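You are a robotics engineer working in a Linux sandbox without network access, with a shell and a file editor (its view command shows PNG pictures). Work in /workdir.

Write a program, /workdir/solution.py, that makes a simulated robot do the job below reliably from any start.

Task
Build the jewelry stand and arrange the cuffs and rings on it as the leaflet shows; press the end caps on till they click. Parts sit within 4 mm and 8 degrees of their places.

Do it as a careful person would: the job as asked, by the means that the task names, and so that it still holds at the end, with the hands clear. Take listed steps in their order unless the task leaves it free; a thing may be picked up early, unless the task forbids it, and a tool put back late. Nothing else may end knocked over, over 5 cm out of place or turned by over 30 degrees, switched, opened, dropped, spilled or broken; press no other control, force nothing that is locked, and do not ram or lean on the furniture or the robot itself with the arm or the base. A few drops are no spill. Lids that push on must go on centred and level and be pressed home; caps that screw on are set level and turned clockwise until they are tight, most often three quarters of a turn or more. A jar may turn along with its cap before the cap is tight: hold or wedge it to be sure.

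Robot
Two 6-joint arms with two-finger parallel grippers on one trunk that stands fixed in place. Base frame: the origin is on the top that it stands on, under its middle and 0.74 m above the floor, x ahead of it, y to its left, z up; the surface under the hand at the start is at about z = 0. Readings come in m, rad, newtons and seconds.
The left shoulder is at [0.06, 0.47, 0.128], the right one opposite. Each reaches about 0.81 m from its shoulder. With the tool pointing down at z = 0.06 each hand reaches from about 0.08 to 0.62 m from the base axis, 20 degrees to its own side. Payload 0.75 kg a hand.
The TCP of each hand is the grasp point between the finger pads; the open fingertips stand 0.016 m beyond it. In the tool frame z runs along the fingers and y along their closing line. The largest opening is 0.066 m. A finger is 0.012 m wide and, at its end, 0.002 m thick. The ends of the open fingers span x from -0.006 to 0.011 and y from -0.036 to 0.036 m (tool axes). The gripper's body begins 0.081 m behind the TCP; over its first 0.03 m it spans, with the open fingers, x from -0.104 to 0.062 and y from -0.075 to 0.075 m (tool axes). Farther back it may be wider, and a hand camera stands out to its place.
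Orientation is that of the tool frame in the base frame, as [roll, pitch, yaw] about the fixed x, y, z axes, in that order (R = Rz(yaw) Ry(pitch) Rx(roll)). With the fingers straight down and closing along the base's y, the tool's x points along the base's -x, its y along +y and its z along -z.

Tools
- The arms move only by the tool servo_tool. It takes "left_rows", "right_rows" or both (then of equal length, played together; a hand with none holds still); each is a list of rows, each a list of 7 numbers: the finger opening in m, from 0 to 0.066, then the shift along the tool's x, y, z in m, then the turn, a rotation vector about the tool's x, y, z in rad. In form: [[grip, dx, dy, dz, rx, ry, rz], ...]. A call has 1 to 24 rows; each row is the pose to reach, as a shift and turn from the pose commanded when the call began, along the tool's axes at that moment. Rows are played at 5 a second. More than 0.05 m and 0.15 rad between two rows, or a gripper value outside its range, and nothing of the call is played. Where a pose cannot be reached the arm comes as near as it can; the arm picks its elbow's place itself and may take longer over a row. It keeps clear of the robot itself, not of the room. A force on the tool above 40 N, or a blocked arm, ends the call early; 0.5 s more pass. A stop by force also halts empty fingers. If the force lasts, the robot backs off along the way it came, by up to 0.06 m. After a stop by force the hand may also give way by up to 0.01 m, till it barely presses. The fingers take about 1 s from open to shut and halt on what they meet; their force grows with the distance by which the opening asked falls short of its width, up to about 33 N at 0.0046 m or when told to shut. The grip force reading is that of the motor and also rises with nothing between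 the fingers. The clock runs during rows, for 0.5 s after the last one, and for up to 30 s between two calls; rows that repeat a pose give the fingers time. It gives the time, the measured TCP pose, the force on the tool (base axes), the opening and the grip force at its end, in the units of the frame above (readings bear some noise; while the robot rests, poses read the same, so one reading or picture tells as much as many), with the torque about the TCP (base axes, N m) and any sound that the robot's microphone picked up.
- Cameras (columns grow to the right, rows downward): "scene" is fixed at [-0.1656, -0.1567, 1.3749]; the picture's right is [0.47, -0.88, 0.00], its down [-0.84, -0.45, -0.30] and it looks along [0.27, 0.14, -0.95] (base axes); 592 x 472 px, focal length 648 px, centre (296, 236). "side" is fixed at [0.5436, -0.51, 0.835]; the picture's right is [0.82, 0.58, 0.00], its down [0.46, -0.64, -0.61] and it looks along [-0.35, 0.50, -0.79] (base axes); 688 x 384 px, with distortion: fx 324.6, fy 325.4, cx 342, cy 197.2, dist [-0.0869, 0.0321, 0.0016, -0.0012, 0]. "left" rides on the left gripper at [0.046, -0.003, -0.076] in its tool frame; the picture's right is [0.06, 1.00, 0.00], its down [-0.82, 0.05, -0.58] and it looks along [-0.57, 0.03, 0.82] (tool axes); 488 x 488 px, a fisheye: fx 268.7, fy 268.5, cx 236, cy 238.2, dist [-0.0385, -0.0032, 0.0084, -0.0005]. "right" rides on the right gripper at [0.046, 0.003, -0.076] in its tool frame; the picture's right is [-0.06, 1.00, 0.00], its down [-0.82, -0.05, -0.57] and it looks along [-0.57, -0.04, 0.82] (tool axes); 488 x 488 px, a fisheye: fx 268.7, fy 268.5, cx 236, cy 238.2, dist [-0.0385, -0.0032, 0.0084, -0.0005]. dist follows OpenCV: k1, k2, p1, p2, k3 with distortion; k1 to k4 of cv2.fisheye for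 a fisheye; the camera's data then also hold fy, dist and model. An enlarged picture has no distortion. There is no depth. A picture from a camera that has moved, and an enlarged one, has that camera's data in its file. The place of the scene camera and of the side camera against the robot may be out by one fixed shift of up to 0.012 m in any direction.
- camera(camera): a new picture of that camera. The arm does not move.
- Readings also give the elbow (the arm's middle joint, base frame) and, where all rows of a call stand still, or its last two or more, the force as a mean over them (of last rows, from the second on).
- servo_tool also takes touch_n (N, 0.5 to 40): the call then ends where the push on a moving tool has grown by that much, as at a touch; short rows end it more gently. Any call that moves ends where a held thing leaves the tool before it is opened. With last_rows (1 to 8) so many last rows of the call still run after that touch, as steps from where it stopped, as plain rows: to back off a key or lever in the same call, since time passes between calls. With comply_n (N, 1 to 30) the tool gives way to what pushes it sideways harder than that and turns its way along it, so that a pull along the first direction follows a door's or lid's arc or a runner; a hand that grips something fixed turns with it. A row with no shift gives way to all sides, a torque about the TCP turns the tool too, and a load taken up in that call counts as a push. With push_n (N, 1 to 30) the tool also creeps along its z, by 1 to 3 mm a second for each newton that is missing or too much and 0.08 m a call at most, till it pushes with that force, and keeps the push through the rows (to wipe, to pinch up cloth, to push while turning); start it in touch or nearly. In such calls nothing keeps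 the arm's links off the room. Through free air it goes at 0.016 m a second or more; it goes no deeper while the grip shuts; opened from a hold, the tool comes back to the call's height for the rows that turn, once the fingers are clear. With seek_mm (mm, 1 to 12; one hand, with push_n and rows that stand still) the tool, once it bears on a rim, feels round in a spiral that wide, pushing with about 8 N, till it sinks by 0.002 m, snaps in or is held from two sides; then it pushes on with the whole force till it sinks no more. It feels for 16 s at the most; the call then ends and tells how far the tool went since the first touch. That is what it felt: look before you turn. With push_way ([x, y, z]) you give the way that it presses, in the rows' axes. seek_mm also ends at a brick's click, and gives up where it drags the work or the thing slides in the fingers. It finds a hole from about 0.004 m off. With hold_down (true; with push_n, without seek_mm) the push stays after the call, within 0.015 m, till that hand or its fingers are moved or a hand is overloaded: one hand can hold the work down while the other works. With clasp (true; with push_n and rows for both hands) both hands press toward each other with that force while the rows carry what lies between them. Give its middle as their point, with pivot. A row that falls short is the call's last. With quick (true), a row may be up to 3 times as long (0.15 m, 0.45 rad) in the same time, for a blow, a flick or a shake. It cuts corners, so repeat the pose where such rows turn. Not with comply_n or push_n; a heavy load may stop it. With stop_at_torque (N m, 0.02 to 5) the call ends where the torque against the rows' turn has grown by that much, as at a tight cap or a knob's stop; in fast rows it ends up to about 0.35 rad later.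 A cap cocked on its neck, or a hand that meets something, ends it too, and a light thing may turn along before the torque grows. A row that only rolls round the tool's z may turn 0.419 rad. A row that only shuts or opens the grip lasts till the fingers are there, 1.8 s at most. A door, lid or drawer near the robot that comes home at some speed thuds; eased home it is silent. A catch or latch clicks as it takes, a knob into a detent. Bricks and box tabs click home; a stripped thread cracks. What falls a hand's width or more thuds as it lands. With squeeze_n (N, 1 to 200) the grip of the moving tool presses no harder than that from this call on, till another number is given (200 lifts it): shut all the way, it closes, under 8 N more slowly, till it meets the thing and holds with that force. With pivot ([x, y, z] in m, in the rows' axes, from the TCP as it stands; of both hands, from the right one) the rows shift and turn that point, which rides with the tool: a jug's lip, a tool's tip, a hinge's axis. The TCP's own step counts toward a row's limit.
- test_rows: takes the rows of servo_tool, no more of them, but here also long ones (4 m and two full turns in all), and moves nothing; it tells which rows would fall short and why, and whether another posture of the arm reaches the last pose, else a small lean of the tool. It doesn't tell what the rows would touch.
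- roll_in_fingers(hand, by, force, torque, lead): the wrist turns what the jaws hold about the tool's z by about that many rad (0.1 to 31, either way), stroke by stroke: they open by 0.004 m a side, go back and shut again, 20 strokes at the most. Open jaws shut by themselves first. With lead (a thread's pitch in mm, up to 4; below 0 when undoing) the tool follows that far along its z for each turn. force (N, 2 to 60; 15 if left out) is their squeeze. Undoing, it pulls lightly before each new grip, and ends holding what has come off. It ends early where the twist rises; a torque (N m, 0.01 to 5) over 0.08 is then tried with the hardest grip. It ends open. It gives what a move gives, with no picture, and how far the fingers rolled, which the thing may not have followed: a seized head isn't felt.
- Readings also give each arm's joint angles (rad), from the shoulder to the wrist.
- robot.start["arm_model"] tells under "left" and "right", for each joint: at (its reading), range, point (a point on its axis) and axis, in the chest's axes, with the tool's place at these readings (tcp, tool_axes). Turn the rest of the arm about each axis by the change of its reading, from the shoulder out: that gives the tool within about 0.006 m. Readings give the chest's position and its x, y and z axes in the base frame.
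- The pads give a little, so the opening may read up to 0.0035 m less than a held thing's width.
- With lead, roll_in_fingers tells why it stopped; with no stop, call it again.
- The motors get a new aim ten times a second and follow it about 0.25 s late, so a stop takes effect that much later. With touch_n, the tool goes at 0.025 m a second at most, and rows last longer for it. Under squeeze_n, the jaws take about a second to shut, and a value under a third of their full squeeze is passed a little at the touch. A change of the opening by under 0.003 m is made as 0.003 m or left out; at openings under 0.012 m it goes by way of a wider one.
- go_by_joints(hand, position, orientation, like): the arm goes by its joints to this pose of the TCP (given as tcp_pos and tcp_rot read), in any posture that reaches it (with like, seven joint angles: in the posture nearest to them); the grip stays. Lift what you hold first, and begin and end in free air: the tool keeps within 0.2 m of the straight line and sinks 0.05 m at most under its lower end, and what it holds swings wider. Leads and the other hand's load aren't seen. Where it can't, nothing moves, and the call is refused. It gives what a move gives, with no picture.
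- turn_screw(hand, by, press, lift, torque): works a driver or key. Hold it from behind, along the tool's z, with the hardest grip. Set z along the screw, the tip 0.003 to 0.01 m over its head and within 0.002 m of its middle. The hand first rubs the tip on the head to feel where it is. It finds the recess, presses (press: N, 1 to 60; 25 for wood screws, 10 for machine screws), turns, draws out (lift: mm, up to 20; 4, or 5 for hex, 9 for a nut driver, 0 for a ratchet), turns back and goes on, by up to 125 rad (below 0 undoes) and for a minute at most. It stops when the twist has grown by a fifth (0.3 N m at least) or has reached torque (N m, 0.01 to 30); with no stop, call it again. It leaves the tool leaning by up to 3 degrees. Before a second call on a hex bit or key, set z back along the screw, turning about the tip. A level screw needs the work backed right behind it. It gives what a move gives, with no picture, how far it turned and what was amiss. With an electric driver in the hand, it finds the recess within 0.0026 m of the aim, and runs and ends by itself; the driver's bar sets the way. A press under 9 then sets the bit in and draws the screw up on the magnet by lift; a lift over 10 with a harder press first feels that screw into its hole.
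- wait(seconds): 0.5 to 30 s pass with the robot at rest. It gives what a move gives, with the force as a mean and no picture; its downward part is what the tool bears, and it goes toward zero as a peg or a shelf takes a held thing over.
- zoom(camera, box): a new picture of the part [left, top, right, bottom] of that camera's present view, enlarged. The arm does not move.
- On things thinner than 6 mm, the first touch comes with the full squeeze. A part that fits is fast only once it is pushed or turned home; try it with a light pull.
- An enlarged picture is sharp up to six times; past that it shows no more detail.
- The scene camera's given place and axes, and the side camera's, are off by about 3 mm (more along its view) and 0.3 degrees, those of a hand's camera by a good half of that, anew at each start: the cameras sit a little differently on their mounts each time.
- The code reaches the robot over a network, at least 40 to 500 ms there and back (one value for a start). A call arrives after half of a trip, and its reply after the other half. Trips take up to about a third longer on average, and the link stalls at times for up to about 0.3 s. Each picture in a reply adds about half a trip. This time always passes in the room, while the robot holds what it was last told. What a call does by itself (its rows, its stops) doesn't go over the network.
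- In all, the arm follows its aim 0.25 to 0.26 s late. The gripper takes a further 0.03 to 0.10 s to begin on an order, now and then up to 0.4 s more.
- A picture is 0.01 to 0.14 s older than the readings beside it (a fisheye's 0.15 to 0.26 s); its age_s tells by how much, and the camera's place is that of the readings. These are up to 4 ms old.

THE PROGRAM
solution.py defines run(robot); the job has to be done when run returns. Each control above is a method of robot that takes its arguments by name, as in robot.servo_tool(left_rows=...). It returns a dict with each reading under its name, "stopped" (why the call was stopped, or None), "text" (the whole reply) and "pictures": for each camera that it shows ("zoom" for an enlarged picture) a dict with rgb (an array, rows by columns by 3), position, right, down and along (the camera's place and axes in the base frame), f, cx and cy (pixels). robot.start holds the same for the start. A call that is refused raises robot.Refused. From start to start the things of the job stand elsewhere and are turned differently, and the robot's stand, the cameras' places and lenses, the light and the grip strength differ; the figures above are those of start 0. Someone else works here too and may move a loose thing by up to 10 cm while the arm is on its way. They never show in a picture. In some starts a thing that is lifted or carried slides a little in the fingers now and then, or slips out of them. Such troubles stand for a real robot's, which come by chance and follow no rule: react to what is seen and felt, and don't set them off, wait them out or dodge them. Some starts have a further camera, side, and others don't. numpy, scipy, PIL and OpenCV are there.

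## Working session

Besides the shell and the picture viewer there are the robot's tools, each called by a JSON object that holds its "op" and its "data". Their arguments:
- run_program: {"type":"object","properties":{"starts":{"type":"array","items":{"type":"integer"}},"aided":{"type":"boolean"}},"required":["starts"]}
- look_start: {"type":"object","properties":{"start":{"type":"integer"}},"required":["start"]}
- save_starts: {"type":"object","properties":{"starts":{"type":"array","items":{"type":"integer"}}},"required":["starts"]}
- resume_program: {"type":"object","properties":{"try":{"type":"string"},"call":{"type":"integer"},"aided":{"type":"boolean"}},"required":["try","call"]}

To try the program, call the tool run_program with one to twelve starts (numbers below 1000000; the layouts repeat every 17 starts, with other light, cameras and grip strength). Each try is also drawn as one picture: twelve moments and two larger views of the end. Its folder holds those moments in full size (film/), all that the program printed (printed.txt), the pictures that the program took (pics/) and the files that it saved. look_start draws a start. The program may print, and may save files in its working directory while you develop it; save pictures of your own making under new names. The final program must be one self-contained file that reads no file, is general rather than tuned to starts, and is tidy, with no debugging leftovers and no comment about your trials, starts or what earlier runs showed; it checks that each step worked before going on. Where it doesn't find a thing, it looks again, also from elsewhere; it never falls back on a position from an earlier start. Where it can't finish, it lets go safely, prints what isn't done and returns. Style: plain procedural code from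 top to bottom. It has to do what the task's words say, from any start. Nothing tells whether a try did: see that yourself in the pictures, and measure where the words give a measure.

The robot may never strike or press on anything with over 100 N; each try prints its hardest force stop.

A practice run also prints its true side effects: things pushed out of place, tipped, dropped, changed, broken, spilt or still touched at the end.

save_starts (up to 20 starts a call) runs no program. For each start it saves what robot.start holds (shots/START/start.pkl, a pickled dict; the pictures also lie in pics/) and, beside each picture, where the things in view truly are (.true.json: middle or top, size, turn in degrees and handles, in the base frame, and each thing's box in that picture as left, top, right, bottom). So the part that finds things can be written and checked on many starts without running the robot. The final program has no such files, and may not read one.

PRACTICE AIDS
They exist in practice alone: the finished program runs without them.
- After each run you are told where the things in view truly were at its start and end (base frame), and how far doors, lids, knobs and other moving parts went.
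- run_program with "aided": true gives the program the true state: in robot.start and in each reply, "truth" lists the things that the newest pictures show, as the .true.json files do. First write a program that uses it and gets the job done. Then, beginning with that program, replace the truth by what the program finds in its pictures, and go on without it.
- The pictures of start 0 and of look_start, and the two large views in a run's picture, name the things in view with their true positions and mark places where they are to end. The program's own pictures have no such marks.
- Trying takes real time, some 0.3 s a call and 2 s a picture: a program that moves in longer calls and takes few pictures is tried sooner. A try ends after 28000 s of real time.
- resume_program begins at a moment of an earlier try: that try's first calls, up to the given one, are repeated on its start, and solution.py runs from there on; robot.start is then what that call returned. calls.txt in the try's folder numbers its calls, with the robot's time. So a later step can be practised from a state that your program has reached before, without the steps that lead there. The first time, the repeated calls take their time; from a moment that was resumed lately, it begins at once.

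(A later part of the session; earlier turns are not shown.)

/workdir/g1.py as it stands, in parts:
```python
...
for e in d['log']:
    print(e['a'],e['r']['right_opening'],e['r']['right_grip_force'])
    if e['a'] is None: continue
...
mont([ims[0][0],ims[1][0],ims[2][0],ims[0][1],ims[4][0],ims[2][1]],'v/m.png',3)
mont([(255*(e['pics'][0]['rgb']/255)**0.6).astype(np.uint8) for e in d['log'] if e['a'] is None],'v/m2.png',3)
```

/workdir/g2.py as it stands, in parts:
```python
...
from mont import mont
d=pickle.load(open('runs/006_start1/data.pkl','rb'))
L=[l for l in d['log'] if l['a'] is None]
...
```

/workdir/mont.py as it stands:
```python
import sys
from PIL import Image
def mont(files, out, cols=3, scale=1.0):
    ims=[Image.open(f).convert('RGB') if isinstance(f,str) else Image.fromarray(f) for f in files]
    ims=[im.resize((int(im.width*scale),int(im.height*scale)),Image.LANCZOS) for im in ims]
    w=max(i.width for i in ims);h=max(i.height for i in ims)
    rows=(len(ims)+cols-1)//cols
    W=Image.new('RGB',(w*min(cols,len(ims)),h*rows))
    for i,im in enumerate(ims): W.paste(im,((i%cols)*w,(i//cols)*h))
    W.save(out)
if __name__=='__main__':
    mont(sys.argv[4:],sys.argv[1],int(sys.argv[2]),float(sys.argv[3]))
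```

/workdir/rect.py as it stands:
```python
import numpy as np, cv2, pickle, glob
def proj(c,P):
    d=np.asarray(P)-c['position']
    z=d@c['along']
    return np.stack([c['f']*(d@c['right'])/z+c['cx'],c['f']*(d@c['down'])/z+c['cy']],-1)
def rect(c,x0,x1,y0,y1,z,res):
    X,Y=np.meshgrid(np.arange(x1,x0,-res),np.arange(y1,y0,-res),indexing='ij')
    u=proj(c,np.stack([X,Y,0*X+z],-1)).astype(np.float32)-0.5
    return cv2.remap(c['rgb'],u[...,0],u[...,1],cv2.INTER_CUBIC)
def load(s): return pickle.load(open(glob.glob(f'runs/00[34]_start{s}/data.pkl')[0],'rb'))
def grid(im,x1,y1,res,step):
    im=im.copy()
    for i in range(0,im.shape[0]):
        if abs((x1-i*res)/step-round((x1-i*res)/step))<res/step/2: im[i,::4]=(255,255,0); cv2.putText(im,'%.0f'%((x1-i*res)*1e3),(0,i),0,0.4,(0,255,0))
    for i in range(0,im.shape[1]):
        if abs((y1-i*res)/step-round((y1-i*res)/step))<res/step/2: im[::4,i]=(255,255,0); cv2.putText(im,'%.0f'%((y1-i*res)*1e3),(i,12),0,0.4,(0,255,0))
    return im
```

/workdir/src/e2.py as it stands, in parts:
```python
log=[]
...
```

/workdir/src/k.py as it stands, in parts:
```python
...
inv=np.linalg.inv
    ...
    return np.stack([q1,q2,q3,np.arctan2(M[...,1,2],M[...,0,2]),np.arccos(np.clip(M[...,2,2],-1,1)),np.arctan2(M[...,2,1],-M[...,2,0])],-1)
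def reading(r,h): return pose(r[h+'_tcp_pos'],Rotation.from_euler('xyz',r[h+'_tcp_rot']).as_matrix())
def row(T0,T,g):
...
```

View /workdir/v/m.png

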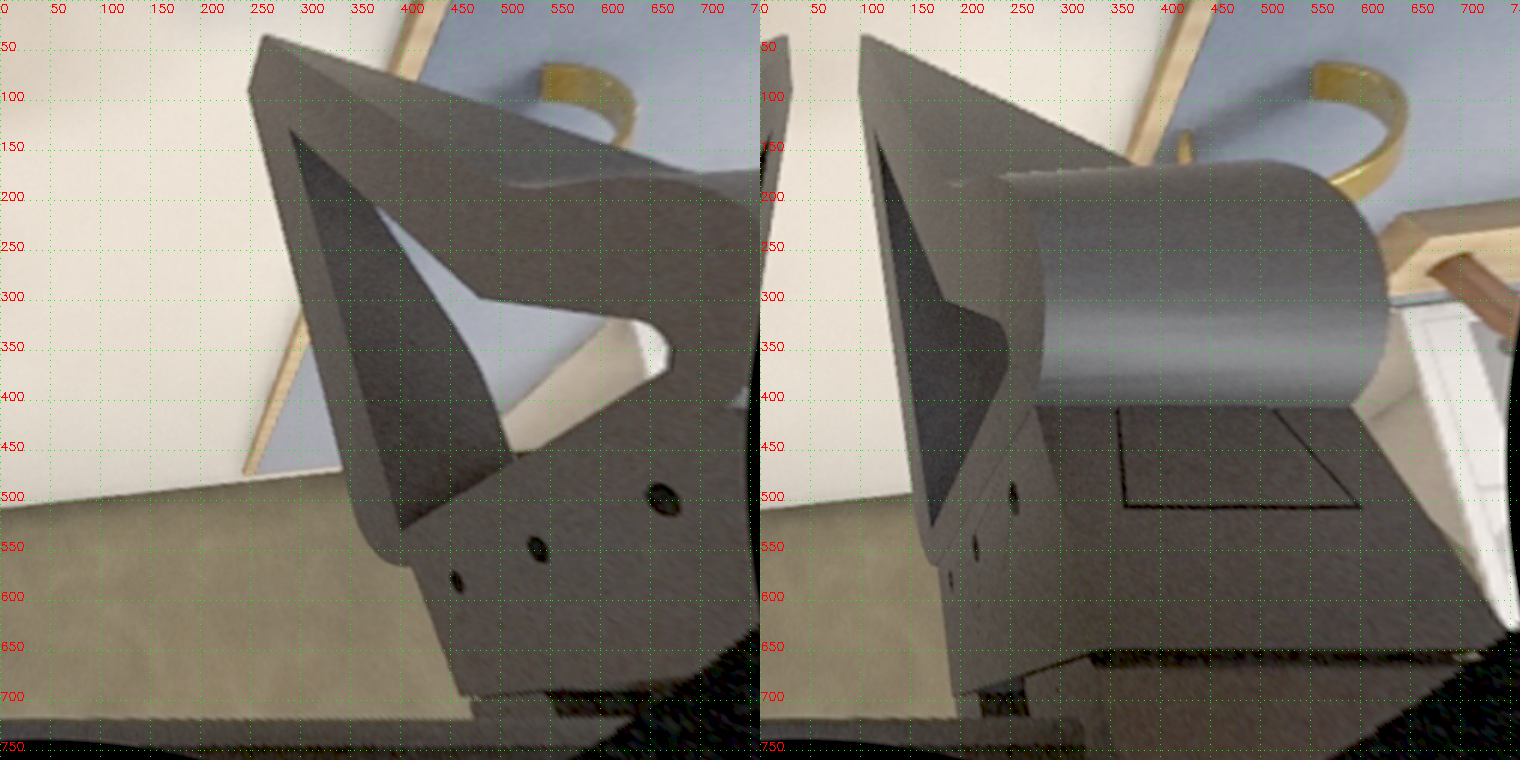

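```bash
cd /workdir && python3 -c "
import pickle,numpy as np,cv2
from rect import load,proj
from mont import mont
ims=[]
for s,i,h in ((3,1,60),(5,0,60),(12,1,60),(4,2,100),(9,4,40),(6,3,40),(6,7,40),(11,10,25),(3,13,40),(6,14,30),(16,11,25),(0,13,40)):
    d=load(s); t,p=d['parts'][i]
    if p is None: continue
    u=proj(p,t['centre']); k=p['f']/((t['centre']-p['position'])@p['along'])*h*1e-3
    M=np.array([[200/k,0,200-u[0]*200/k],[0,200/k,200-u[1]*200/k]])
    im=cv2.warpAffine(p['rgb'],M,(400,400),flags=cv2.INTER_CUBIC); ims.append((255*(im/255.)**0.7).astype(np.uint8)); print(t['name'])
mont(ims,'v/m.png',4)
"
```

```text
walnut upright
walnut upright
walnut upright
velvet bar
silver cuff
gold cuff
gold ring
green ring
brass end capTraceback (most recent call last):
  File "<string>", line 7, in <module>
    d=load(s); t,p=d['parts'][i]
                   ~~~~~~~~~~^^^
IndexError: list index out of range
```

```bash
cd /workdir && cat > pv.py <<'EOF'
import pickle,numpy as np,cv2,sys
from rect import load,proj
from mont import mont
ims=[]
for s,n,j,h in ((3,'upright',1,60),(5,'upright',0,60),(12,'upright',1,60),(4,'bar',0,100),(9,'silver cuff',0,40),(6,'gold cuff',0,40),(6,'gold ring',0,20),(11,'red ring',0,20),(3,'dish',0,40),(6,'cap',0,30),(16,'cone',0,45),(0,'cone',0,45)):
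    d=load(s); L=[(t,p) for t,p in d['parts'] if n in t['name']]
    if not L: L=[(t,min([p for p in d['tiles'] if p],key=lambda p:np.linalg.norm(proj(p,t['centre'])-[296,236]))) for t in d['truth'] if n in t['name']]
    t,p=L[j]
    if p is None: continue
    u=proj(p,t['centre']); k=p['f']/((t['centre']-p['position'])@p['along'])*h*1e-3
    M=np.array([[200/k,0,200-u[0]*200/k],[0,200/k,200-u[1]*200/k]])
    im=cv2.warpAffine(p['rgb'],M,(400,400),flags=cv2.INTER_CUBIC); ims.append((255*(im/255.)**0.7).astype(np.uint8))
mont(ims,'v/m.png',4)
EOF
python3 pv.py
```

```text
(no output)
```

View /workdir/v/m.png

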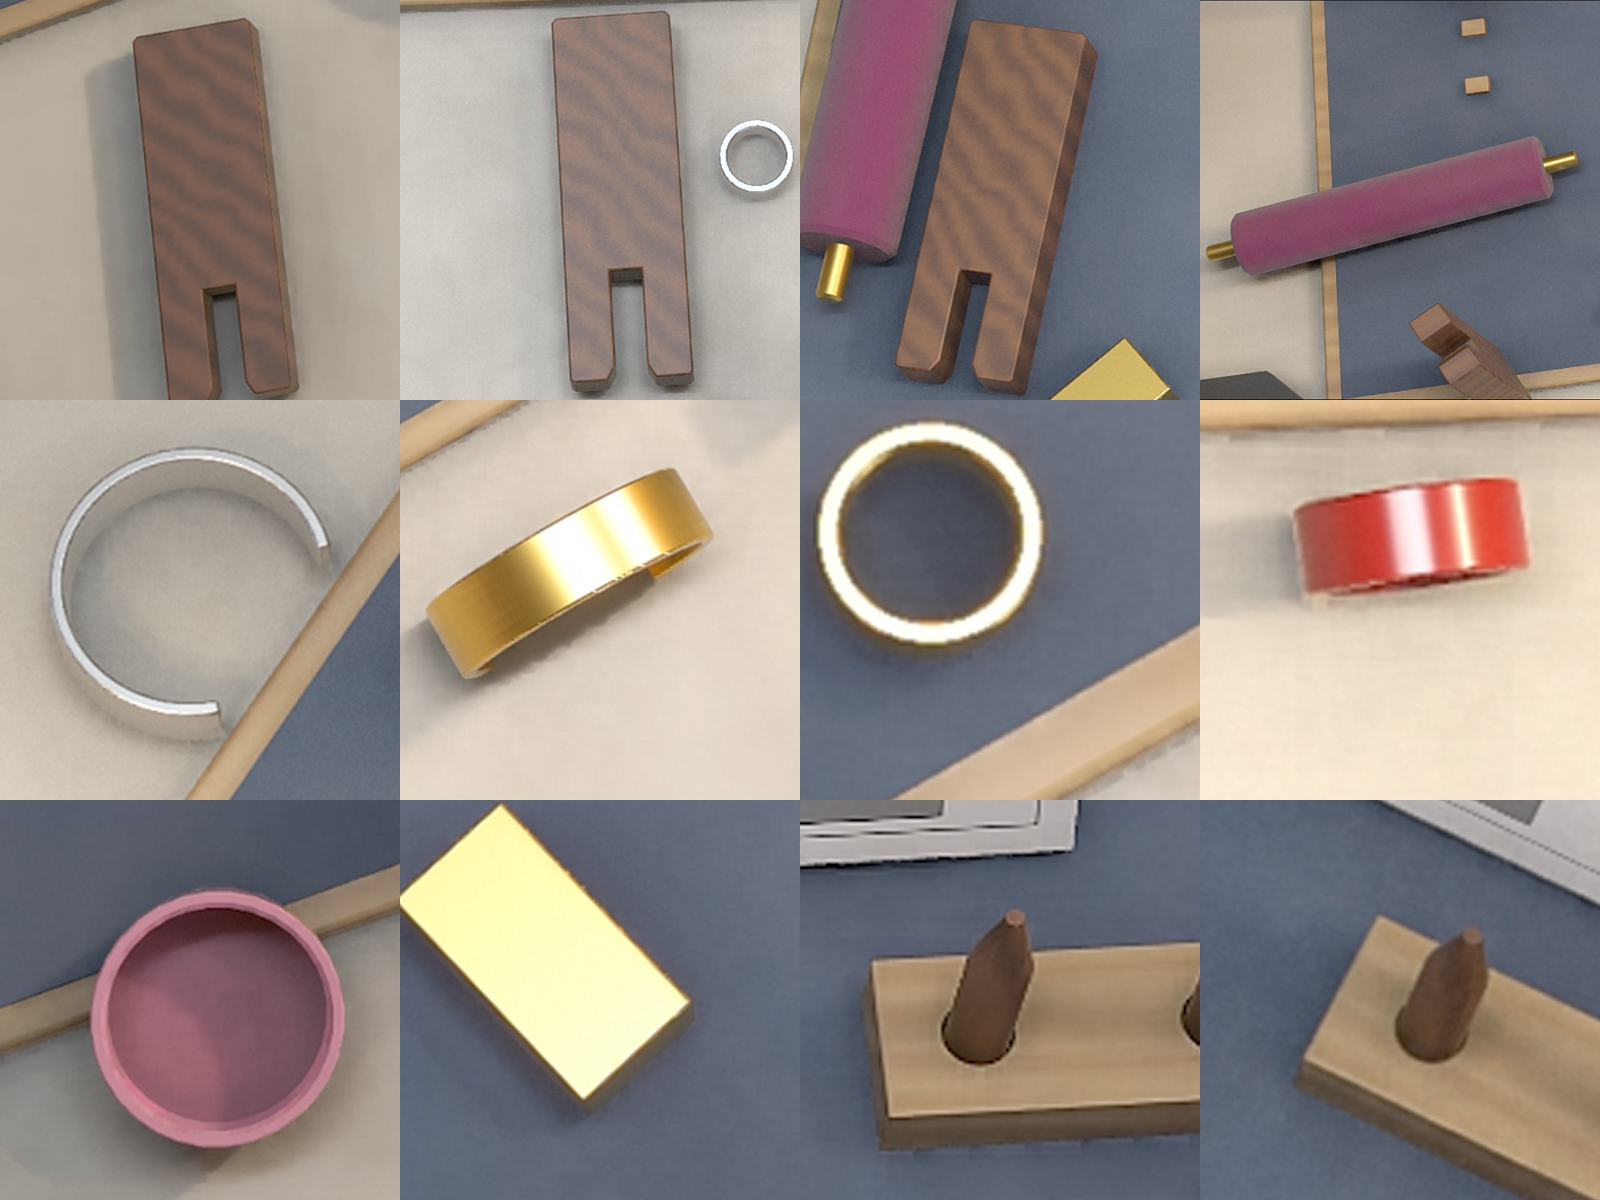

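```bash
cd /workdir/src && cat > a_geometry.py <<'EOF'
"""Builds the jewelry stand of the leaflet and arranges the cuffs and rings on it.

Poses are 4 x 4 matrices in the plate's frame: the origin lies on the table under the middle of the
base plate, x points to the leaflet, y to the left and z up. Lengths are in metres.
"""
import cv2
import numpy as np
from numpy.linalg import inv, norm
from scipy.spatial.transform import Rotation

MM = 0.001
DEG = np.pi / 180
X, Y, Z = np.eye(3)
DOWN = np.diag([-1.0, 1.0, -1.0])
RANDOM = np.random.default_rng(0)


# ------------------------------------------------------------------------------------------ poses

def rot(axis, angle):
    """Turn about the x, y or z axis (0, 1, 2); takes arrays of angles too."""
    angle = np.asarray(angle, float)
    R = np.zeros(angle.shape + (3, 3))
    i, j = (axis + 1) % 3, (axis + 2) % 3
    R[..., axis, axis] = 1
    R[..., i, i] = R[..., j, j] = np.cos(angle)
    R[..., j, i] = np.sin(angle)
    R[..., i, j] = -np.sin(angle)
    return R


def pose(place=(0, 0, 0), R=np.eye(3)):
    place, R = np.asarray(place, float), np.asarray(R, float)
    T = np.zeros(np.broadcast_shapes(place.shape[:-1], R.shape[:-2]) + (4, 4))
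    T[..., :3, :3], T[..., :3, 3], T[..., 3, 3] = R, place, 1
    return T


def at(x, y, z, yaw=0):
    """Pose from millimetres and degrees."""
    return pose(np.array([x, y, z]) * MM, rot(2, yaw * DEG))


def apply(T, points):
    return points @ np.swapaxes(T[..., :3, :3], -1, -2) + (T[..., None, :3, 3] if T.ndim > 2 else T[:3, 3])


def moved(T, step):
    """T shifted by step[:3] and turned about its own origin by the rotation vector step[3:]."""
    step = np.asarray(step, float)
    return pose(T[:3, 3] + step[..., :3], Rotation.from_rotvec(step[..., 3:]).as_matrix() @ T[:3, :3])


def step_to(T, goal):
    """The step that moved() needs to get from T to goal."""
    return np.r_[goal[:3, 3] - T[:3, 3], Rotation.from_matrix(goal[:3, :3] @ T[:3, :3].T).as_rotvec()]


def raised(T, height):
    return pose(Z * height) @ T


def unit(v):
    return v / (norm(v, axis=-1, keepdims=True) + 1e-15)


def dot(a, b):
    return (a * b).sum(-1)


def spread(shift, turn):
    """Covariance of a pose from standard deviations in millimetres and degrees (one or three each)."""
    return np.diag(np.r_[np.ones(3) * shift * MM, np.ones(3) * turn * DEG] ** 2)


# ----------------------------------------------------------------------------------------- shapes

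def loft(rings, closed=False, pitch=2.5):
    """Solid through a series of vertex rings (mm), with points along its edges and on its faces."""
    V = np.array(list(rings) + ([rings[0]] if closed else []), float) * MM
    quads = np.stack([V[:-1], np.roll(V[:-1], -1, 1), np.roll(V[1:], -1, 1), V[1:]], 2).reshape(-1, 4, 3)
    if not closed:
        quads = np.concatenate([quads, V[:1, ::-1], V[-1:]])
    area = np.cross(quads[:, 2] - quads[:, 0], quads[:, 3] - quads[:, 1])
    quads, area = quads[norm(area, axis=1) > 1e-10], area[norm(area, axis=1) > 1e-10]
    if dot(area, quads[:, 0]).sum() < 0:
        quads, area = quads[:, ::-1], -area
    normals = unit(area)
    owners = {}
    for face, corners in enumerate(np.rint(quads * 1e7).astype(int).tolist()):
        for k in range(4):
            owners[tuple(corners[k - 1]), tuple(corners[k])] = face, k
    edges = []
    for (a, b), (face, k) in owners.items():
        if a < b and (b, a) in owners and normals[face] @ normals[owners[b, a][0]] < 0.9999:
            start, run = quads[face, k - 1], quads[face, k] - quads[face, k - 1]
            count = max(1, round(norm(run) / (pitch * MM)))
            edges += [(start + run * (i + 0.5) / count, unit(run), normals[face], normals[owners[b, a][0]])
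                      for i in range(count)]
    points, along, left, right = np.swapaxes(edges, 0, 1)
    sides = np.cross(normals[:, None], np.roll(quads, -1, 1) - quads)
    planes = np.concatenate([normals[:, None], sides], 1)
    faces = RANDOM.choice(len(quads), 160, p=norm(area, axis=1) / norm(area, axis=1).sum())
    skin = (RANDOM.dirichlet(np.ones(4), 160)[..., None] * quads[faces]).sum(1)
    return dict(points=points, along=along, left=left, right=right, sharp=dot(left, right) < 0.85,
                planes=planes, offsets=dot(planes, quads[:, [0, 0, 1, 2, 3]]),
                skin=skin, skin_normals=normals[faces], radius=norm(V, axis=2).max())


def lathe(profile, axis=2, start=0, end=360, steps=36):
    """Solid of revolution from (radius, height) pairs in mm."""
    order = [0, 1, 2] if axis == 2 else [2, 0, 1]
    angles = np.linspace(start, end, steps + 1) * DEG
    rings = [[np.array([r * np.cos(a), r * np.sin(a), h])[order] for r, h in profile] for a in angles]
    return loft(rings[:-1], True) if end - start == 360 else loft(rings)


def stack(levels):
    """Solid from rectangles (half length x, half length y, height) in mm."""
    return loft([[(x, y, z), (-x, y, z), (-x, -y, z), (x, -y, z)] for x, y, z in levels])


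def fork(levels):
    """U-shaped solid from (half thickness, outer y, outer z, inner y, inner z) down one prong, in mm."""
    return loft([[(t, s * y, z), (-t, s * y, z), (-t, s * v, w), (t, s * v, w)]
                 for s, prong in ((1, levels), (-1, levels[::-1])) for t, y, z, v, w in prong])


def hidden(shape, T, points, eye):
    """Which points the shape at pose T hides from the eye."""
    rays, origin = (points - eye) @ T[:3, :3], (eye - T[:3, 3]) @ T[:3, :3]
    near = np.flatnonzero(norm(np.cross(unit(rays), origin), axis=1) < shape["radius"])
    heights = shape["planes"] @ origin - shape["offsets"]
    facing = heights[:, 0] > 0
    rates = shape["planes"][facing] @ rays[near].T
    reach = heights[facing, :1] / np.maximum(-rates[:, 0], 1e-12)
    inside = (heights[facing, 1:, None] + reach[:, None] * rates[:, 1:] >= 0).all(1)
    result = np.zeros(len(points), bool)
    result[near] = (inside & (reach < 1 - 0.5 * MM / norm(rays[near], axis=1))).any(0)
    return result


def outline(shape, T, eye, blockers=()):
    """The edge points that the eye sees: places, directions and, on the silhouette, the way outward."""
    rays = (eye - T[:3, 3]) @ T[:3, :3] - shape["points"]
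    left, right = dot(rays, shape["left"]) > 0, dot(rays, shape["right"]) > 0
    pick = np.flatnonzero((left != right) | left & shape["sharp"])
    points = apply(T, shape["points"][pick])
    seen = np.ones(len(pick), bool)
    for other, place in ([(shape, T)] if "planes" in shape else []) + list(blockers):
        seen &= ~hidden(other, place, points, eye)
    outward = (shape["left"] + shape["right"])[pick] * (left != right)[pick, None]
    return points[seen], shape["along"][pick[seen]] @ T[:3, :3].T, outward[seen] @ T[:3, :3].T


def lines(paths, pitch):
    """Edges that lie on no modelled solid, from paths of corners in mm."""
    edges = []
    for path in paths:
        for a, b in zip(np.array(path[:-1], float), np.array(path[1:], float)):
            count = max(1, round(norm(b - a) / pitch))
            edges += [((a + (b - a) * (i + 0.5) / count) * MM, unit(b - a)) for i in range(count)]
    points, along = np.swapaxes(edges, 0, 1)
    up = np.tile(Z, (len(points), 1))
    return dict(points=points, along=along, left=up, right=up, sharp=np.ones(len(points), bool))


def rectangle(x, y, length, width, z):
    return [(x + i * length / 2, y + j * width / 2, z) for i, j in ((1, 1), (-1, 1), (-1, -1), (1, -1), (1, 1))]


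def circle(x, y, diameter, z, steps):
    return [(x + diameter / 2 * np.cos(a), y + diameter / 2 * np.sin(a), z)
            for a in np.linspace(0, 2 * np.pi, steps + 1)]

EOF
cat > c_vision.py <<'EOF'

# ----------------------------------------------------------------------------------------- vision

def make_view(picture, T):
    """A picture prepared for measuring, taken by a camera at pose T."""
    rgb = picture["rgb"].astype(np.float32)
    view = dict(T=T, f=np.array([picture["f"], picture.get("fy", picture["f"])]), rgb=rgb,
                centre=np.array([picture["cx"], picture["cy"]]) - 0.5,
                fisheye=picture["dist"] if picture.get("model") == "fisheye" else None,
                tone=cv2.GaussianBlur(np.sqrt(rgb + 10), (0, 0), 0.7), free=np.zeros(rgb.shape[:2], np.uint8))
    view["free"][2:-2, 2:-2] = 1
    if view["fisheye"] is not None:
        rows, columns = np.indices(rgb.shape[:2])
        view["free"] &= np.hypot(columns - view["centre"][0], rows - view["centre"][1]) < 0.94 * picture["f"]
    return view


def camera_pose(picture):
    axes = np.column_stack([picture["right"], picture["down"], picture["along"]])
    return pose(picture["position"], Rotation.from_matrix(axes).as_matrix())


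def project(view, points):
    d = (points - view["T"][:3, 3]) @ view["T"][:3, :3]
    if view["fisheye"] is None:
        return d[..., :2] / np.maximum(d[..., 2:], MM) * view["f"] + view["centre"]
    r = norm(d[..., :2], axis=-1, keepdims=True) + 1e-12
    angle = np.minimum(np.arctan2(r, d[..., 2:]), 1.5)
    angle = angle * np.polyval([*view["fisheye"][::-1], 1], angle ** 2)
    return d[..., :2] * angle / r * view["f"] + view["centre"]


def pixel_size(view, point):
    """Metres that a pixel spans at this point."""
    ray = point - view["T"][:3, 3]
    return (norm(ray) if view["fisheye"] is not None else ray @ view["T"][:3, 2]) / view["f"][0]


def sample(image, pixels, mode=cv2.INTER_LINEAR):
    grid = pixels.astype(np.float32).reshape(len(pixels), -1, 2)
    return cv2.remap(image, grid, None, mode).reshape(pixels.shape[:-1] + image.shape[2:])


def in_view(view, points):
    return sample(view["free"], project(view, points), cv2.INTER_NEAREST) > 0 if len(points) else np.zeros(0, bool)


def edge_profiles(view, points, along, reach):
    """Contrast along the normals of edge points, and how a shift of each point moves it on its normal."""
    pixels = project(view, points)
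    slopes = np.stack([(project(view, points + 1e-5 * axis) - pixels) / 1e-5 for axis in np.eye(3)], 1)
    tangents = unit((slopes * along[..., None]).sum(1))
    normals = tangents[:, ::-1] * [-1, 1]
    scan = pixels[:, None] + np.arange(-reach - 1, reach + 2)[:, None] * normals[:, None]
    tone = sum(sample(view["tone"], scan + shift * tangents[:, None]) for shift in (-1.5, 0, 1.5)) / 3
    free = sample(view["free"], scan, cv2.INTER_NEAREST)
    contrast = norm(tone[:, 2:] - tone[:, :-2], axis=2) * free[:, 2:] * free[:, :-2]
    return contrast, dot(slopes, normals[:, None])


def nearest_edges(contrast, expected, width):
    """For each profile, the offset of the best edge near the expected one, and its weight (0 to 1)."""
    before, here, after = contrast[:, :-2], contrast[:, 1:-1], contrast[:, 2:]
    peak = (here > before) & (here >= after) & (before > 0) & (after > 0)
    offsets = np.arange(here.shape[1]) - here.shape[1] // 2
    offsets = offsets + peak * 0.5 * (before - after) / np.minimum(before - 2 * here + after, -1e-9)
    weights = peak * here ** 2 / (here ** 2 + 0.6) * np.exp(-0.5 * ((offsets - expected[:, None]) / width) ** 2)
    best = np.arange(len(here)), weights.argmax(1)
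    return offsets[best], weights[best]


def fit(views, shape, guess, covariance, blockers=(), reaches=(10, 5, 4)):
    """Moves a shape from the guess till its edges lie on those of the pictures.

    Gives the pose, its covariance, the share of its edge points that found an edge, and their number.
    """
    T, stiffness = guess, inv(covariance)
    for reach in reaches:
        contrast, J = [np.zeros((0, 2 * reach + 1))], [np.zeros((0, 6))]
        for view in views:
            points, along, _ = outline(shape, T, view["T"][:3, 3], blockers)
            seen = in_view(view, points)
            if seen.any():
                profiles, slopes = edge_profiles(view, points[seen], along[seen], reach)
                contrast.append(profiles)
                J.append(np.c_[slopes, np.cross(points[seen] - T[:3, 3], slopes)])
        contrast, J = np.concatenate(contrast), np.concatenate(J)
        if len(J) < 8:
            return guess, covariance, 0.0, len(J)
        back, step = step_to(T, guess), np.zeros(6)
        trust = min(4.0, 150 / len(J))
        if reach > 5:
            reward = cv2.GaussianBlur(contrast ** 2 / (contrast ** 2 + 1.5), (0, 1), reach / 14)
            cloud = inv(stiffness + J.T @ J / len(J) * 16 / reach ** 2)
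            for _ in range(7):
                trials = np.r_[[step], RANDOM.multivariate_normal(step, cloud, 600, method="cholesky")]
                offsets = np.clip(np.rint(trials @ J.T).astype(int) + reach, 0, 2 * reach)
                scores = 60 * reward[np.arange(len(J)), offsets].mean(1)
                best = trials[np.argsort(dot((trials - back) @ stiffness, trials - back) / 2 - scores)[:20]]
                step, cloud = best[0], 0.3 * cloud + 0.9 * np.cov(best.T)
        for width in (2.0, 1.5, 1.0, 1.0):
            offsets, weights = nearest_edges(contrast, J @ step, width)
            information = stiffness + trust * J.T @ (J * weights[:, None])
            step = np.linalg.solve(information, stiffness @ back + trust * J.T @ (weights * offsets))
        T = moved(T, step)
    return T, inv(information), weights.mean(), len(J)

EOF
cat > /workdir/dev.py <<'EOF'
import pickle,glob,sys,time,json
import numpy as np, cv2
np.set_printoptions(precision=2,suppress=True,linewidth=200)
from mont import mont
def source(names): return ''.join(open(f'/workdir/src/{n}.py').read() for n in names)
def load(s): return pickle.load(open(glob.glob(f'/workdir/runs/00[34]_start{s}/data.pkl')[0],'rb'))
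def origin(T):
    c=[t for t in T if t['name']=='ring cone'][0]['centre']; return np.array([c[0]-0.075,c[1]+0.18,0])
def crop(project,v,centre,half,sets,size=320,gamma=0.8):
    u=project(v,centre); k=size/2/half
    M=np.array([[k,0,size/2-u[0]*k],[0,k,size/2-u[1]*k]])
    im=cv2.warpAffine(v['rgb'].astype(np.uint8),M,(size,size),flags=cv2.INTER_CUBIC); im=(255*(im/255.)**gamma).astype(np.uint8)
    for P,col in sets:
        if len(P):
            for w in (project(v,P)-u)*k+size/2:
                if np.all(np.abs(w)<5000): cv2.circle(im,tuple(np.rint(w*16).astype(int).tolist()),10,col,-1,cv2.LINE_AA,4)
    return im
EOF
cd /workdir && cat > sh.py <<'EOF'
from dev import *
exec(source(['a_geometry','c_vision']))
par=dict(
 upright=dict(t=8,w=18,h=55,slot=5,floor=21,mouth=2.5,c=1.5),
 bar=dict(R=16,L=76,r=4,l=93),
 cuff=dict(R=27.5,r=25,w=8,a=45),
 ring=dict(R=10.8,r=9,h=4.5),
 dish=dict(R=25,r=22,h=13,f=-10),
 cap=dict(x=11,y=21,h=7),
 cone=dict(R=7.5,r=2,s=13,h=33))
def build(k,p):
    g=type('P',(),p)
    if k=='upright': return fork([(g.t,g.w,g.h,g.slot+g.mouth,g.h),(g.t,g.w,g.h-g.mouth,g.slot,g.h-g.mouth),(g.t,g.w,-g.h+g.c,g.slot,g.floor),(g.t,g.w-g.c,-g.h,g.slot,g.floor)])
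    if k=='bar': return lathe([(0,-g.l),(g.r,-g.l),(g.r,-g.L),(g.R,-g.L),(g.R,g.L),(g.r,g.L),(g.r,g.l),(0,g.l)],0)
    if k=='cuff': return lathe([(g.R,-g.w),(g.R,g.w),(g.r,g.w),(g.r,-g.w)],0,-90+g.a,270-g.a,40)
    if k=='ring': return lathe([(g.R,-g.h),(g.R,g.h),(g.r,g.h),(g.r,-g.h)])
    if k=='dish': return lathe([(0,-g.h),(g.R,-g.h),(g.R,g.h),(g.r,g.h),(g.r,g.f),(0,g.f)])
    if k=='cap': return stack([(g.x,g.y,-g.h),(g.x,g.y,g.h)])
    if k=='cone': return lathe([(0,-20),(g.R,-20),(g.R,g.s),(g.r,g.h),(0,g.h)])
kind=lambda n:'cone' if 'cone' in n else n.split()[-1]
cams=pickle.load(open('ba.pkl','rb'))[1]
items={k:[] for k in par}
for s in range(17):
    d=load(s); O=origin(d['truth'])
    L=list(d['parts'])
    for t in d['truth']:
        if 'cone' in t['name']: L.append((t,min([p for p in d['tiles'] if p],key=lambda p:norm(project(make_view(p,camera_pose(p)),np.array(t['centre']))-[296,236]))))
    for t,p in L:
        if p is None: continue
        k=kind(t['name']); v=make_view(p,cams[s]); c=np.array(t['centre'])-O; Rz=rot(2,t['yaw']*DEG)
        if k=='bar': Rs=[Rz]
        elif t['tilt']==0: Rs=[Rz]
        elif t['tilt']==90 and k=='upright': Rs=[rot(2,t['yaw']*DEG+a)@R for a in np.arange(4)*np.pi/2 for R in (rot(0,np.pi/2),rot(1,np.pi/2))]
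        elif t['tilt']==90 and k=='cuff': Rs=[rot(2,a)@rot(1,np.pi/2) for a in np.arange(24)*np.pi/12]
        else: continue
        if k=='cuff' and t['tilt']==0: c[2]-=0.004
        items[k].append((s,t,v,[pose(c,R) for R in Rs]))
res={}
for k in sys.argv[1:] or par:
    p=par[k]; sh=build(k,p); prior=spread(np.array([1,1,0.4]),np.array([0.2,0.2,2])); I=[]
    for s,t,v,Ts in items[k]:
        F=[fit([v],sh,T,prior) for T in Ts]; i=int(np.argmax([f[2] for f in F]))
        if F[i][2]>0.35: I.append([v,Ts[i],F[i][0],s,t])
    keys=list(p)
    for it in range(5):
        sh=build(k,p); dP=[(build(k,{**p,q:p[q]+0.001})['points']-sh['points'])/0.001 for q in keys]
        H=np.eye(len(keys))*1.0; b=np.zeros(len(keys)); W=[]
        for it_ in I:
            v,T0,T=it_[:3]; T=it_[2]=fit([v],sh,T0,prior)[0] if it==0 else it_[2]
            P,D,_=outline(sh,T,v['T'][:3,3]); ok=in_view(v,P); P,D=P[ok],D[ok]
            loc=apply(inv(T),P); idx=np.argmin(((loc[:,None]-sh['points'][None])**2).sum(2),1)
            con,sl=edge_profiles(v,P,D,8); o,w=nearest_edges(con,np.zeros(len(P)),[3,2,1.5,1.2,1][it])
            Jp=np.stack([dot(x[idx]@T[:3,:3].T,sl) for x in dP],1); J=np.c_[sl,np.cross(P-T[:3,3],sl)]
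            A=inv(J.T@(J*w[:,None])+inv(prior)); B=Jp.T@(J*w[:,None]); g=J.T@(w*o)+inv(prior)@step_to(T,T0)
            H+=Jp.T@(Jp*w[:,None])-B@A@B.T; b+=Jp.T@(w*o)-B@A@g; it_[2]=moved(T,A@g); W.append(w.mean())
        x=np.linalg.solve(H,b)
        for q,dx in zip(keys,x): p[q]+=dx
    print(k,len(I),len(items[k]),{q:round(float(x),2) for q,x in p.items()},np.sqrt(np.diag(inv(H))),np.mean(W).round(2),np.std([step_to(i[1],i[2]) for i in I],0)*1e3)
    res[k]=(p,[(i[3],i[4],i[2]) for i in I])
    ims=[crop(project,i[0],i[2][:3,3],sh['radius']*1.15/pixel_size(i[0],i[2][:3,3]),[(outline(sh,i[2],i[0]['T'][:3,3])[0],(0,255,0))],380) for i in I[::max(1,len(I)//4)][:4]]
    mont(ims,f'v/sh_{k}.png',4)
pickle.dump(res,open('sh.pkl','wb'))
EOF
time python3 sh.py && python3 mont.py v/m.png 1 1 v/sh_upright.png v/sh_cuff.png v/sh_dish.png v/sh_cone.png
```

```text
upright 29 32 {'t': 7.81, 'w': 17.79, 'h': 54.85, 'slot': 4.96, 'floor': 22.79, 'mouth': 2.2, 'c': 1.19} [0.01 0.01 0.03 0.01 0.06 0.02 0.08] 0.67 [ 0.14  0.17  0.11  2.17  1.32 14.15]
bar 17 17 {'R': 16.01, 'L': 76.13, 'r': 3.71, 'l': 92.57} [0.01 0.02 0.02 0.03] 0.68 [0.24 0.17 0.12 2.23 1.97 8.64]
cuff 55 55 {'R': 28.15, 'r': 25.6, 'w': 7.76, 'a': 46.82} [0.01 0.02 0.01 0.07] 0.61 [0.5  0.21 0.06 1.16 2.36 6.06]
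ring 64 64 {'R': 10.97, 'r': 9.18, 'h': 4.66} [0.01 0.01 0.02] 0.7 [0.15 0.16 0.03 0.61 0.9  3.74]
dish 13 13 {'R': 24.91, 'r': 22.03, 'h': 11.93, 'f': -9.24} [0.01 0.01 0.06 0.13] 0.64 [ 0.19  0.18  0.2   1.18  2.84 14.49]
cap 29 29 {'x': 10.6, 'y': 20.63, 'h': 6.96} [0.01 0.01 0.03] 0.7 [0.12 0.12 0.08 1.9  1.48 7.58]
cone 34 34 {'R': 7.86, 'r': 1.89, 's': 8.95, 'h': 34.07} [0.02 0.02 0.28 0.14] 0.83 [0.17 0.17 0.04 1.79 1.73 4.67]
real	0m19.036s
user	0m20.120s
sys	0m1.980s
```

View /workdir/v/m.png

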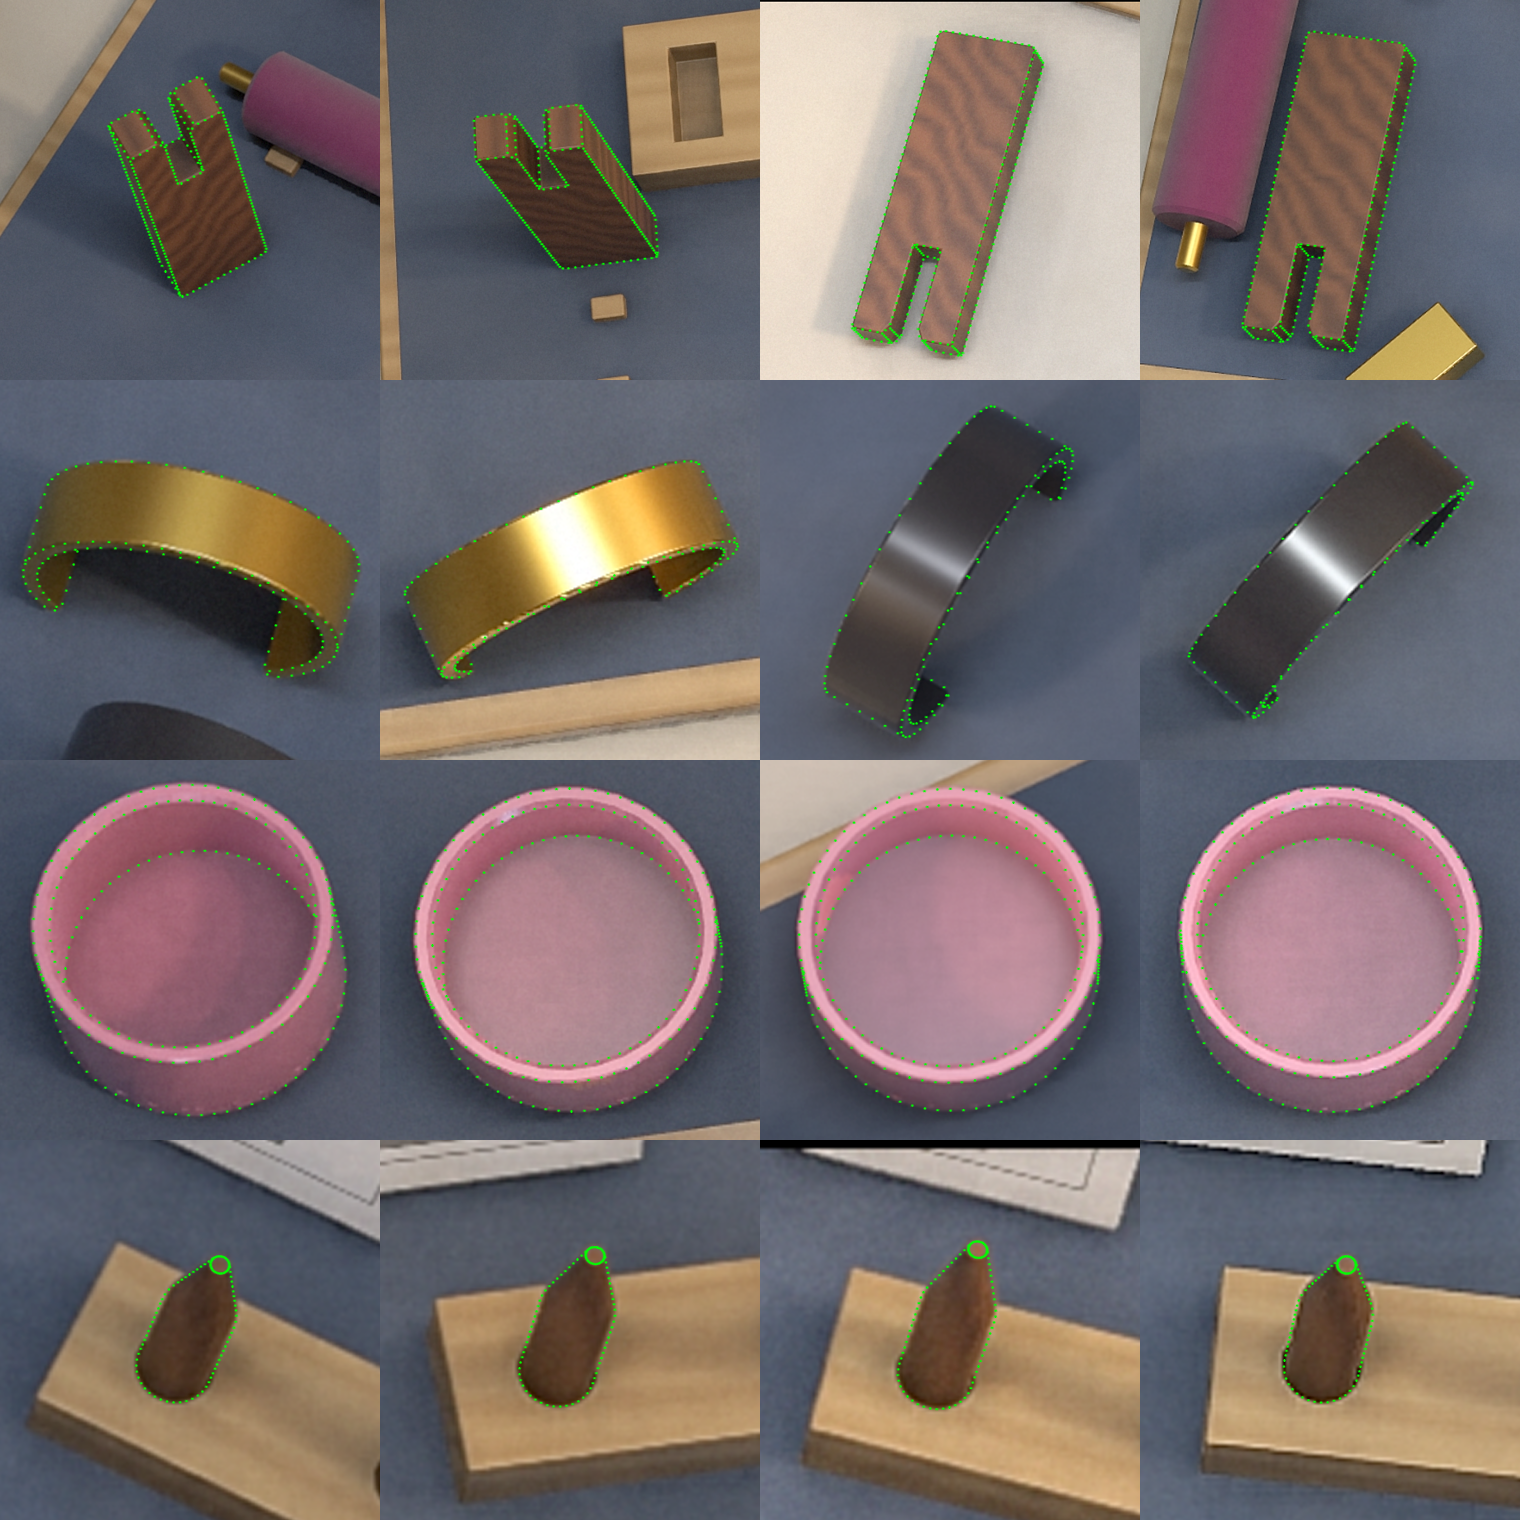

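```bash
cd /workdir && cat > col.py <<'EOF'
from dev import *
exec(source(['a_geometry','c_vision']))
src=open('sh.py').read(); exec(src[src.index('def build'):src.index('items=')])
res=pickle.load(open('sh.pkl','rb'))
out=[]
for s in range(17):
    d=load(s); vs=[make_view(p,cams[s]) for p in d['tiles'] if p]
    g=np.array([[x,y,0.009] for x in np.arange(-0.17,0.12,0.01) for y in np.arange(-0.37,0.37,0.01) if abs(y)>0.13 or x<-0.09])
    tb=np.array([[x,y,0.0] for x in np.arange(-0.30,-0.2,0.01) for y in np.arange(-0.3,0.3,0.01)])
    for v in vs:
        for n,G in (('mat',g),('table',tb)):
            ok=in_view(v,G)
            if ok.sum()>50: c=sample(v['rgb'],project(v,G[ok])); out.append((n,s,c[::max(1,len(c)//40)]))
    for k,(p,I) in res.items():
        sh=build(k,p)
        for s_,t,T in I:
            if s_!=s: continue
            v=min(vs,key=lambda v:norm(project(v,T[:3,3])-[296,236]))
            P=apply(T,sh['skin']); P=P[dot(sh['skin_normals']@T[:3,:3].T,unit(v['T'][:3,3]-P))>0.3]; P=P[in_view(v,P)]
            if len(P): out.append((t['name'],s,sample(v['rgb'],project(v,P))))
names=sorted({o[0] for o in out})
ims=[]
for n in names:
    im=np.full((260,260,3),255,np.uint8); im[130]=im[:,130]=180
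    C=np.concatenate([o[2] for o in out if o[0]==n]); L=np.log(C+12)
    a=L[:,0]-L[:,1]; b=(L[:,0]+L[:,1])/2-L[:,2]
    for x,y,c in zip(a,b,C): cv2.circle(im,(int(130+x*90),int(130-y*90)),1,tuple(int(k*0.85) for k in c),-1)
    cv2.putText(im,n,(4,14),0,0.5,(0,0,0)); ims.append(im)
    print('%18s'%n,np.percentile(a,[10,50,90]),np.percentile(b,[10,50,90]),np.percentile(C.mean(1),[10,50,90]).round())
mont(ims,'v/m.png',5)
EOF
python3 col.py
cat > fg.py <<'EOF'
from dev import *
exec(source(['a_geometry','c_vision']))
par=dict(xa=9.5,xb=0.5,z=13,y=-0.4,t=1.7,xh=-19,yh=6,xo=17.9,yo=25)
def model(p,o):
    g=type('P',(),p); L=[]
    for s in (1,-1):
        f=lambda x,y,z:np.array((x,s*(o*500+y),z))
        seg=lambda a,b,u,w:[a+(b-a)*u,a+(b-a)*w]
        L+=[seg(f(g.xb,g.y,g.z),f(g.xh,g.yh,-48),0.03,0.8),seg(f(g.xb,g.y,g.z),f(g.xa,g.y,g.z),0.15,0.85),seg(f(g.xa,g.t,g.z),f(g.xo,g.yo,-35),0.03,0.6)]
    P=np.concatenate([np.linspace(a,b,n) for (a,b),n in zip(L,[20,8,14]*2)])*MM; D=np.concatenate([np.tile(unit(b-a),(n,1)) for (a,b),n in zip(L,[20,8,14]*2)])
    up=np.tile(Z,(len(P),1)); return dict(points=P,along=D,left=up,right=up,sharp=np.ones(len(P),bool))
rd=lambda r,h:pose(r[h+'_tcp_pos'],Rotation.from_euler('xyz',r[h+'_tcp_rot']).as_matrix())
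G=[]
for s in range(17):
    st=pickle.load(open(f'shots/{s}/start.pkl','rb'))
    for h in ('left','right'):
        p=st['pictures'][h]; G.append([(make_view(p,inv(rd(st,h))@camera_pose(p)),st[h+'_opening'])])
d=pickle.load(open('runs/006_start1/data.pkl','rb'))
for l in d['log'][:5]: G[3].append((make_view(l['pics'][0],G[3][0][0]['T']),l['r']['right_opening']))
def up(m,v):
    e=unit(v['T'][:3,3]-m['points']); return {**m,'left':e,'right':e}
prior=spread(1.7,0.25); keys=list(par); Ts=[np.eye(4)]*len(G)
for it in range(8):
    H=np.eye(len(keys))*0.05;b=np.zeros(len(keys));W=[]
    for i,g in enumerate(G):
        if it<3: Ts[i]=fit([g[0][0]],up(model(par,g[0][1]),g[0][0]),np.eye(4),prior,reaches=(16,8,4))[0]
        T=Ts[i]; rows=[]
        for v,o in g:
            m=model(par,o); P=apply(T,m['points']); con,sl=edge_profiles(v,P,m['along'],10); of,w=nearest_edges(con,np.zeros(len(P)),[3,3,2,2,1.5,1,1,1][it])
            rows.append(np.c_[of,w,sl,np.cross(P-T[:3,3],sl),np.stack([dot((model({**par,q:par[q]+.01},o)['points']-m['points'])/.01,sl) for q in keys],1)])
        R=np.concatenate(rows); o,w,J,Jp=R[:,0],R[:,1],R[:,2:8],R[:,8:]
        A=inv(J.T@(J*w[:,None])+inv(prior)); B=Jp.T@(J*w[:,None]); gg=J.T@(w*o)+inv(prior)@step_to(T,np.eye(4))
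        H+=Jp.T@(Jp*w[:,None])-B@A@B.T; b+=Jp.T@(w*o)-B@A@gg; Ts[i]=moved(T,A@gg); W.append(w.mean())
    for q,dx in zip(keys,np.linalg.solve(H,b)): par[q]+=dx
print({q:round(float(x),2) for q,x in par.items()},np.sqrt(np.diag(inv(H))),np.array(W))
S=np.array([step_to(np.eye(4),T) for T in Ts])*1e3; print(S.mean(0),S.std(0)); print(S[3]); print(np.mean([g[0][0]['T'][:3,3] for g in G[1::2]],0)*1e3,np.std([g[0][0]['T'][:3,3] for g in G[1::2]],0)*1e3)
mont([crop(project,g[0][0],np.array([0,0,-0.012]),130,[(apply(T,model(par,g[0][1])['points']),(0,255,0))],500) for g,T in zip(G[::6],Ts[::6])],'v/m2.png',3)
EOF
python3 fg.py
```

```text
        black cuff [-0.02  0.06  0.12] [-0.13 -0.02  0.13] [19. 34. 67.]
     brass end cap [0.   0.18 0.26] [0.28 0.78 0.87] [ 40. 120. 225.]
         gold cuff [0.11 0.29 0.37] [0.44 0.9  1.14] [ 41.  68. 180.]
         gold ring [0.06 0.2  0.32] [0.26 0.62 1.02] [ 29.  83. 200.]
        green ring [-0.76 -0.53 -0.34] [-0.09  0.12  0.24] [18. 33. 97.]
               mat [-0.12 -0.09  0.18] [-0.26 -0.21  0.06] [59. 77. 93.]
 pink earring dish [0.14 0.35 0.58] [0.01 0.07 0.14] [ 82. 131. 200.]
          red ring [0.54 1.   1.28] [0.15 0.45 0.67] [ 21.  43. 111.]
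         ring cone [0.34 0.38 0.42] [0.44 0.53 0.59] [29. 40. 53.]
       silver cuff [-0.04  0.05  0.15] [-0.14  0.03  0.21] [ 53.  94. 235.]
       silver ring [-0.09  0.    0.07] [-0.23  0.    0.13] [ 43. 102. 254.]
             table [0.04 0.07 0.1 ] [0.08 0.12 0.16] [149. 182. 207.]
         teal cuff [-1.26 -0.95 -0.44] [-0.65 -0.48 -0.21] [ 52.  90. 134.]
        velvet bar [0.31 0.58 0.76] [-0.04  0.01  0.08] [54. 73. 85.]
    walnut upright [0.28 0.39 0.47] [0.28 0.42 0.6 ] [29. 44. 88.]
{'xa': 8.17, 'xb': -1.52, 'z': 15.35, 'y': 0.0, 't': 2.29, 'xh': -24.38, 'yh': 6.36, 'xo': 18.45, 'yo': 23.7} [0.35 0.31 0.35 0.07 0.73 0.41 0.14 0.44 1.18] [0.9  0.97 0.93 0.98 0.93 0.93 0.9  0.96 0.91 0.93 0.96 0.96 0.92 0.95 0.93 0.96 0.88 0.93 0.9  0.97 0.93 0.95 0.93 0.94 0.95 0.93 0.96 0.92 0.95 0.94 0.93 0.96 0.96 0.97]
[-0.  -0.6  0.   0.5  0.  -0.1] [2.1  1.09 2.11 1.53 0.8  1.69]
[ 1.01 -0.61 -1.61 -0.28  1.23 -2.08]
[ 46.85   2.47 -76.43] [0.91 0.97 0.15]
```

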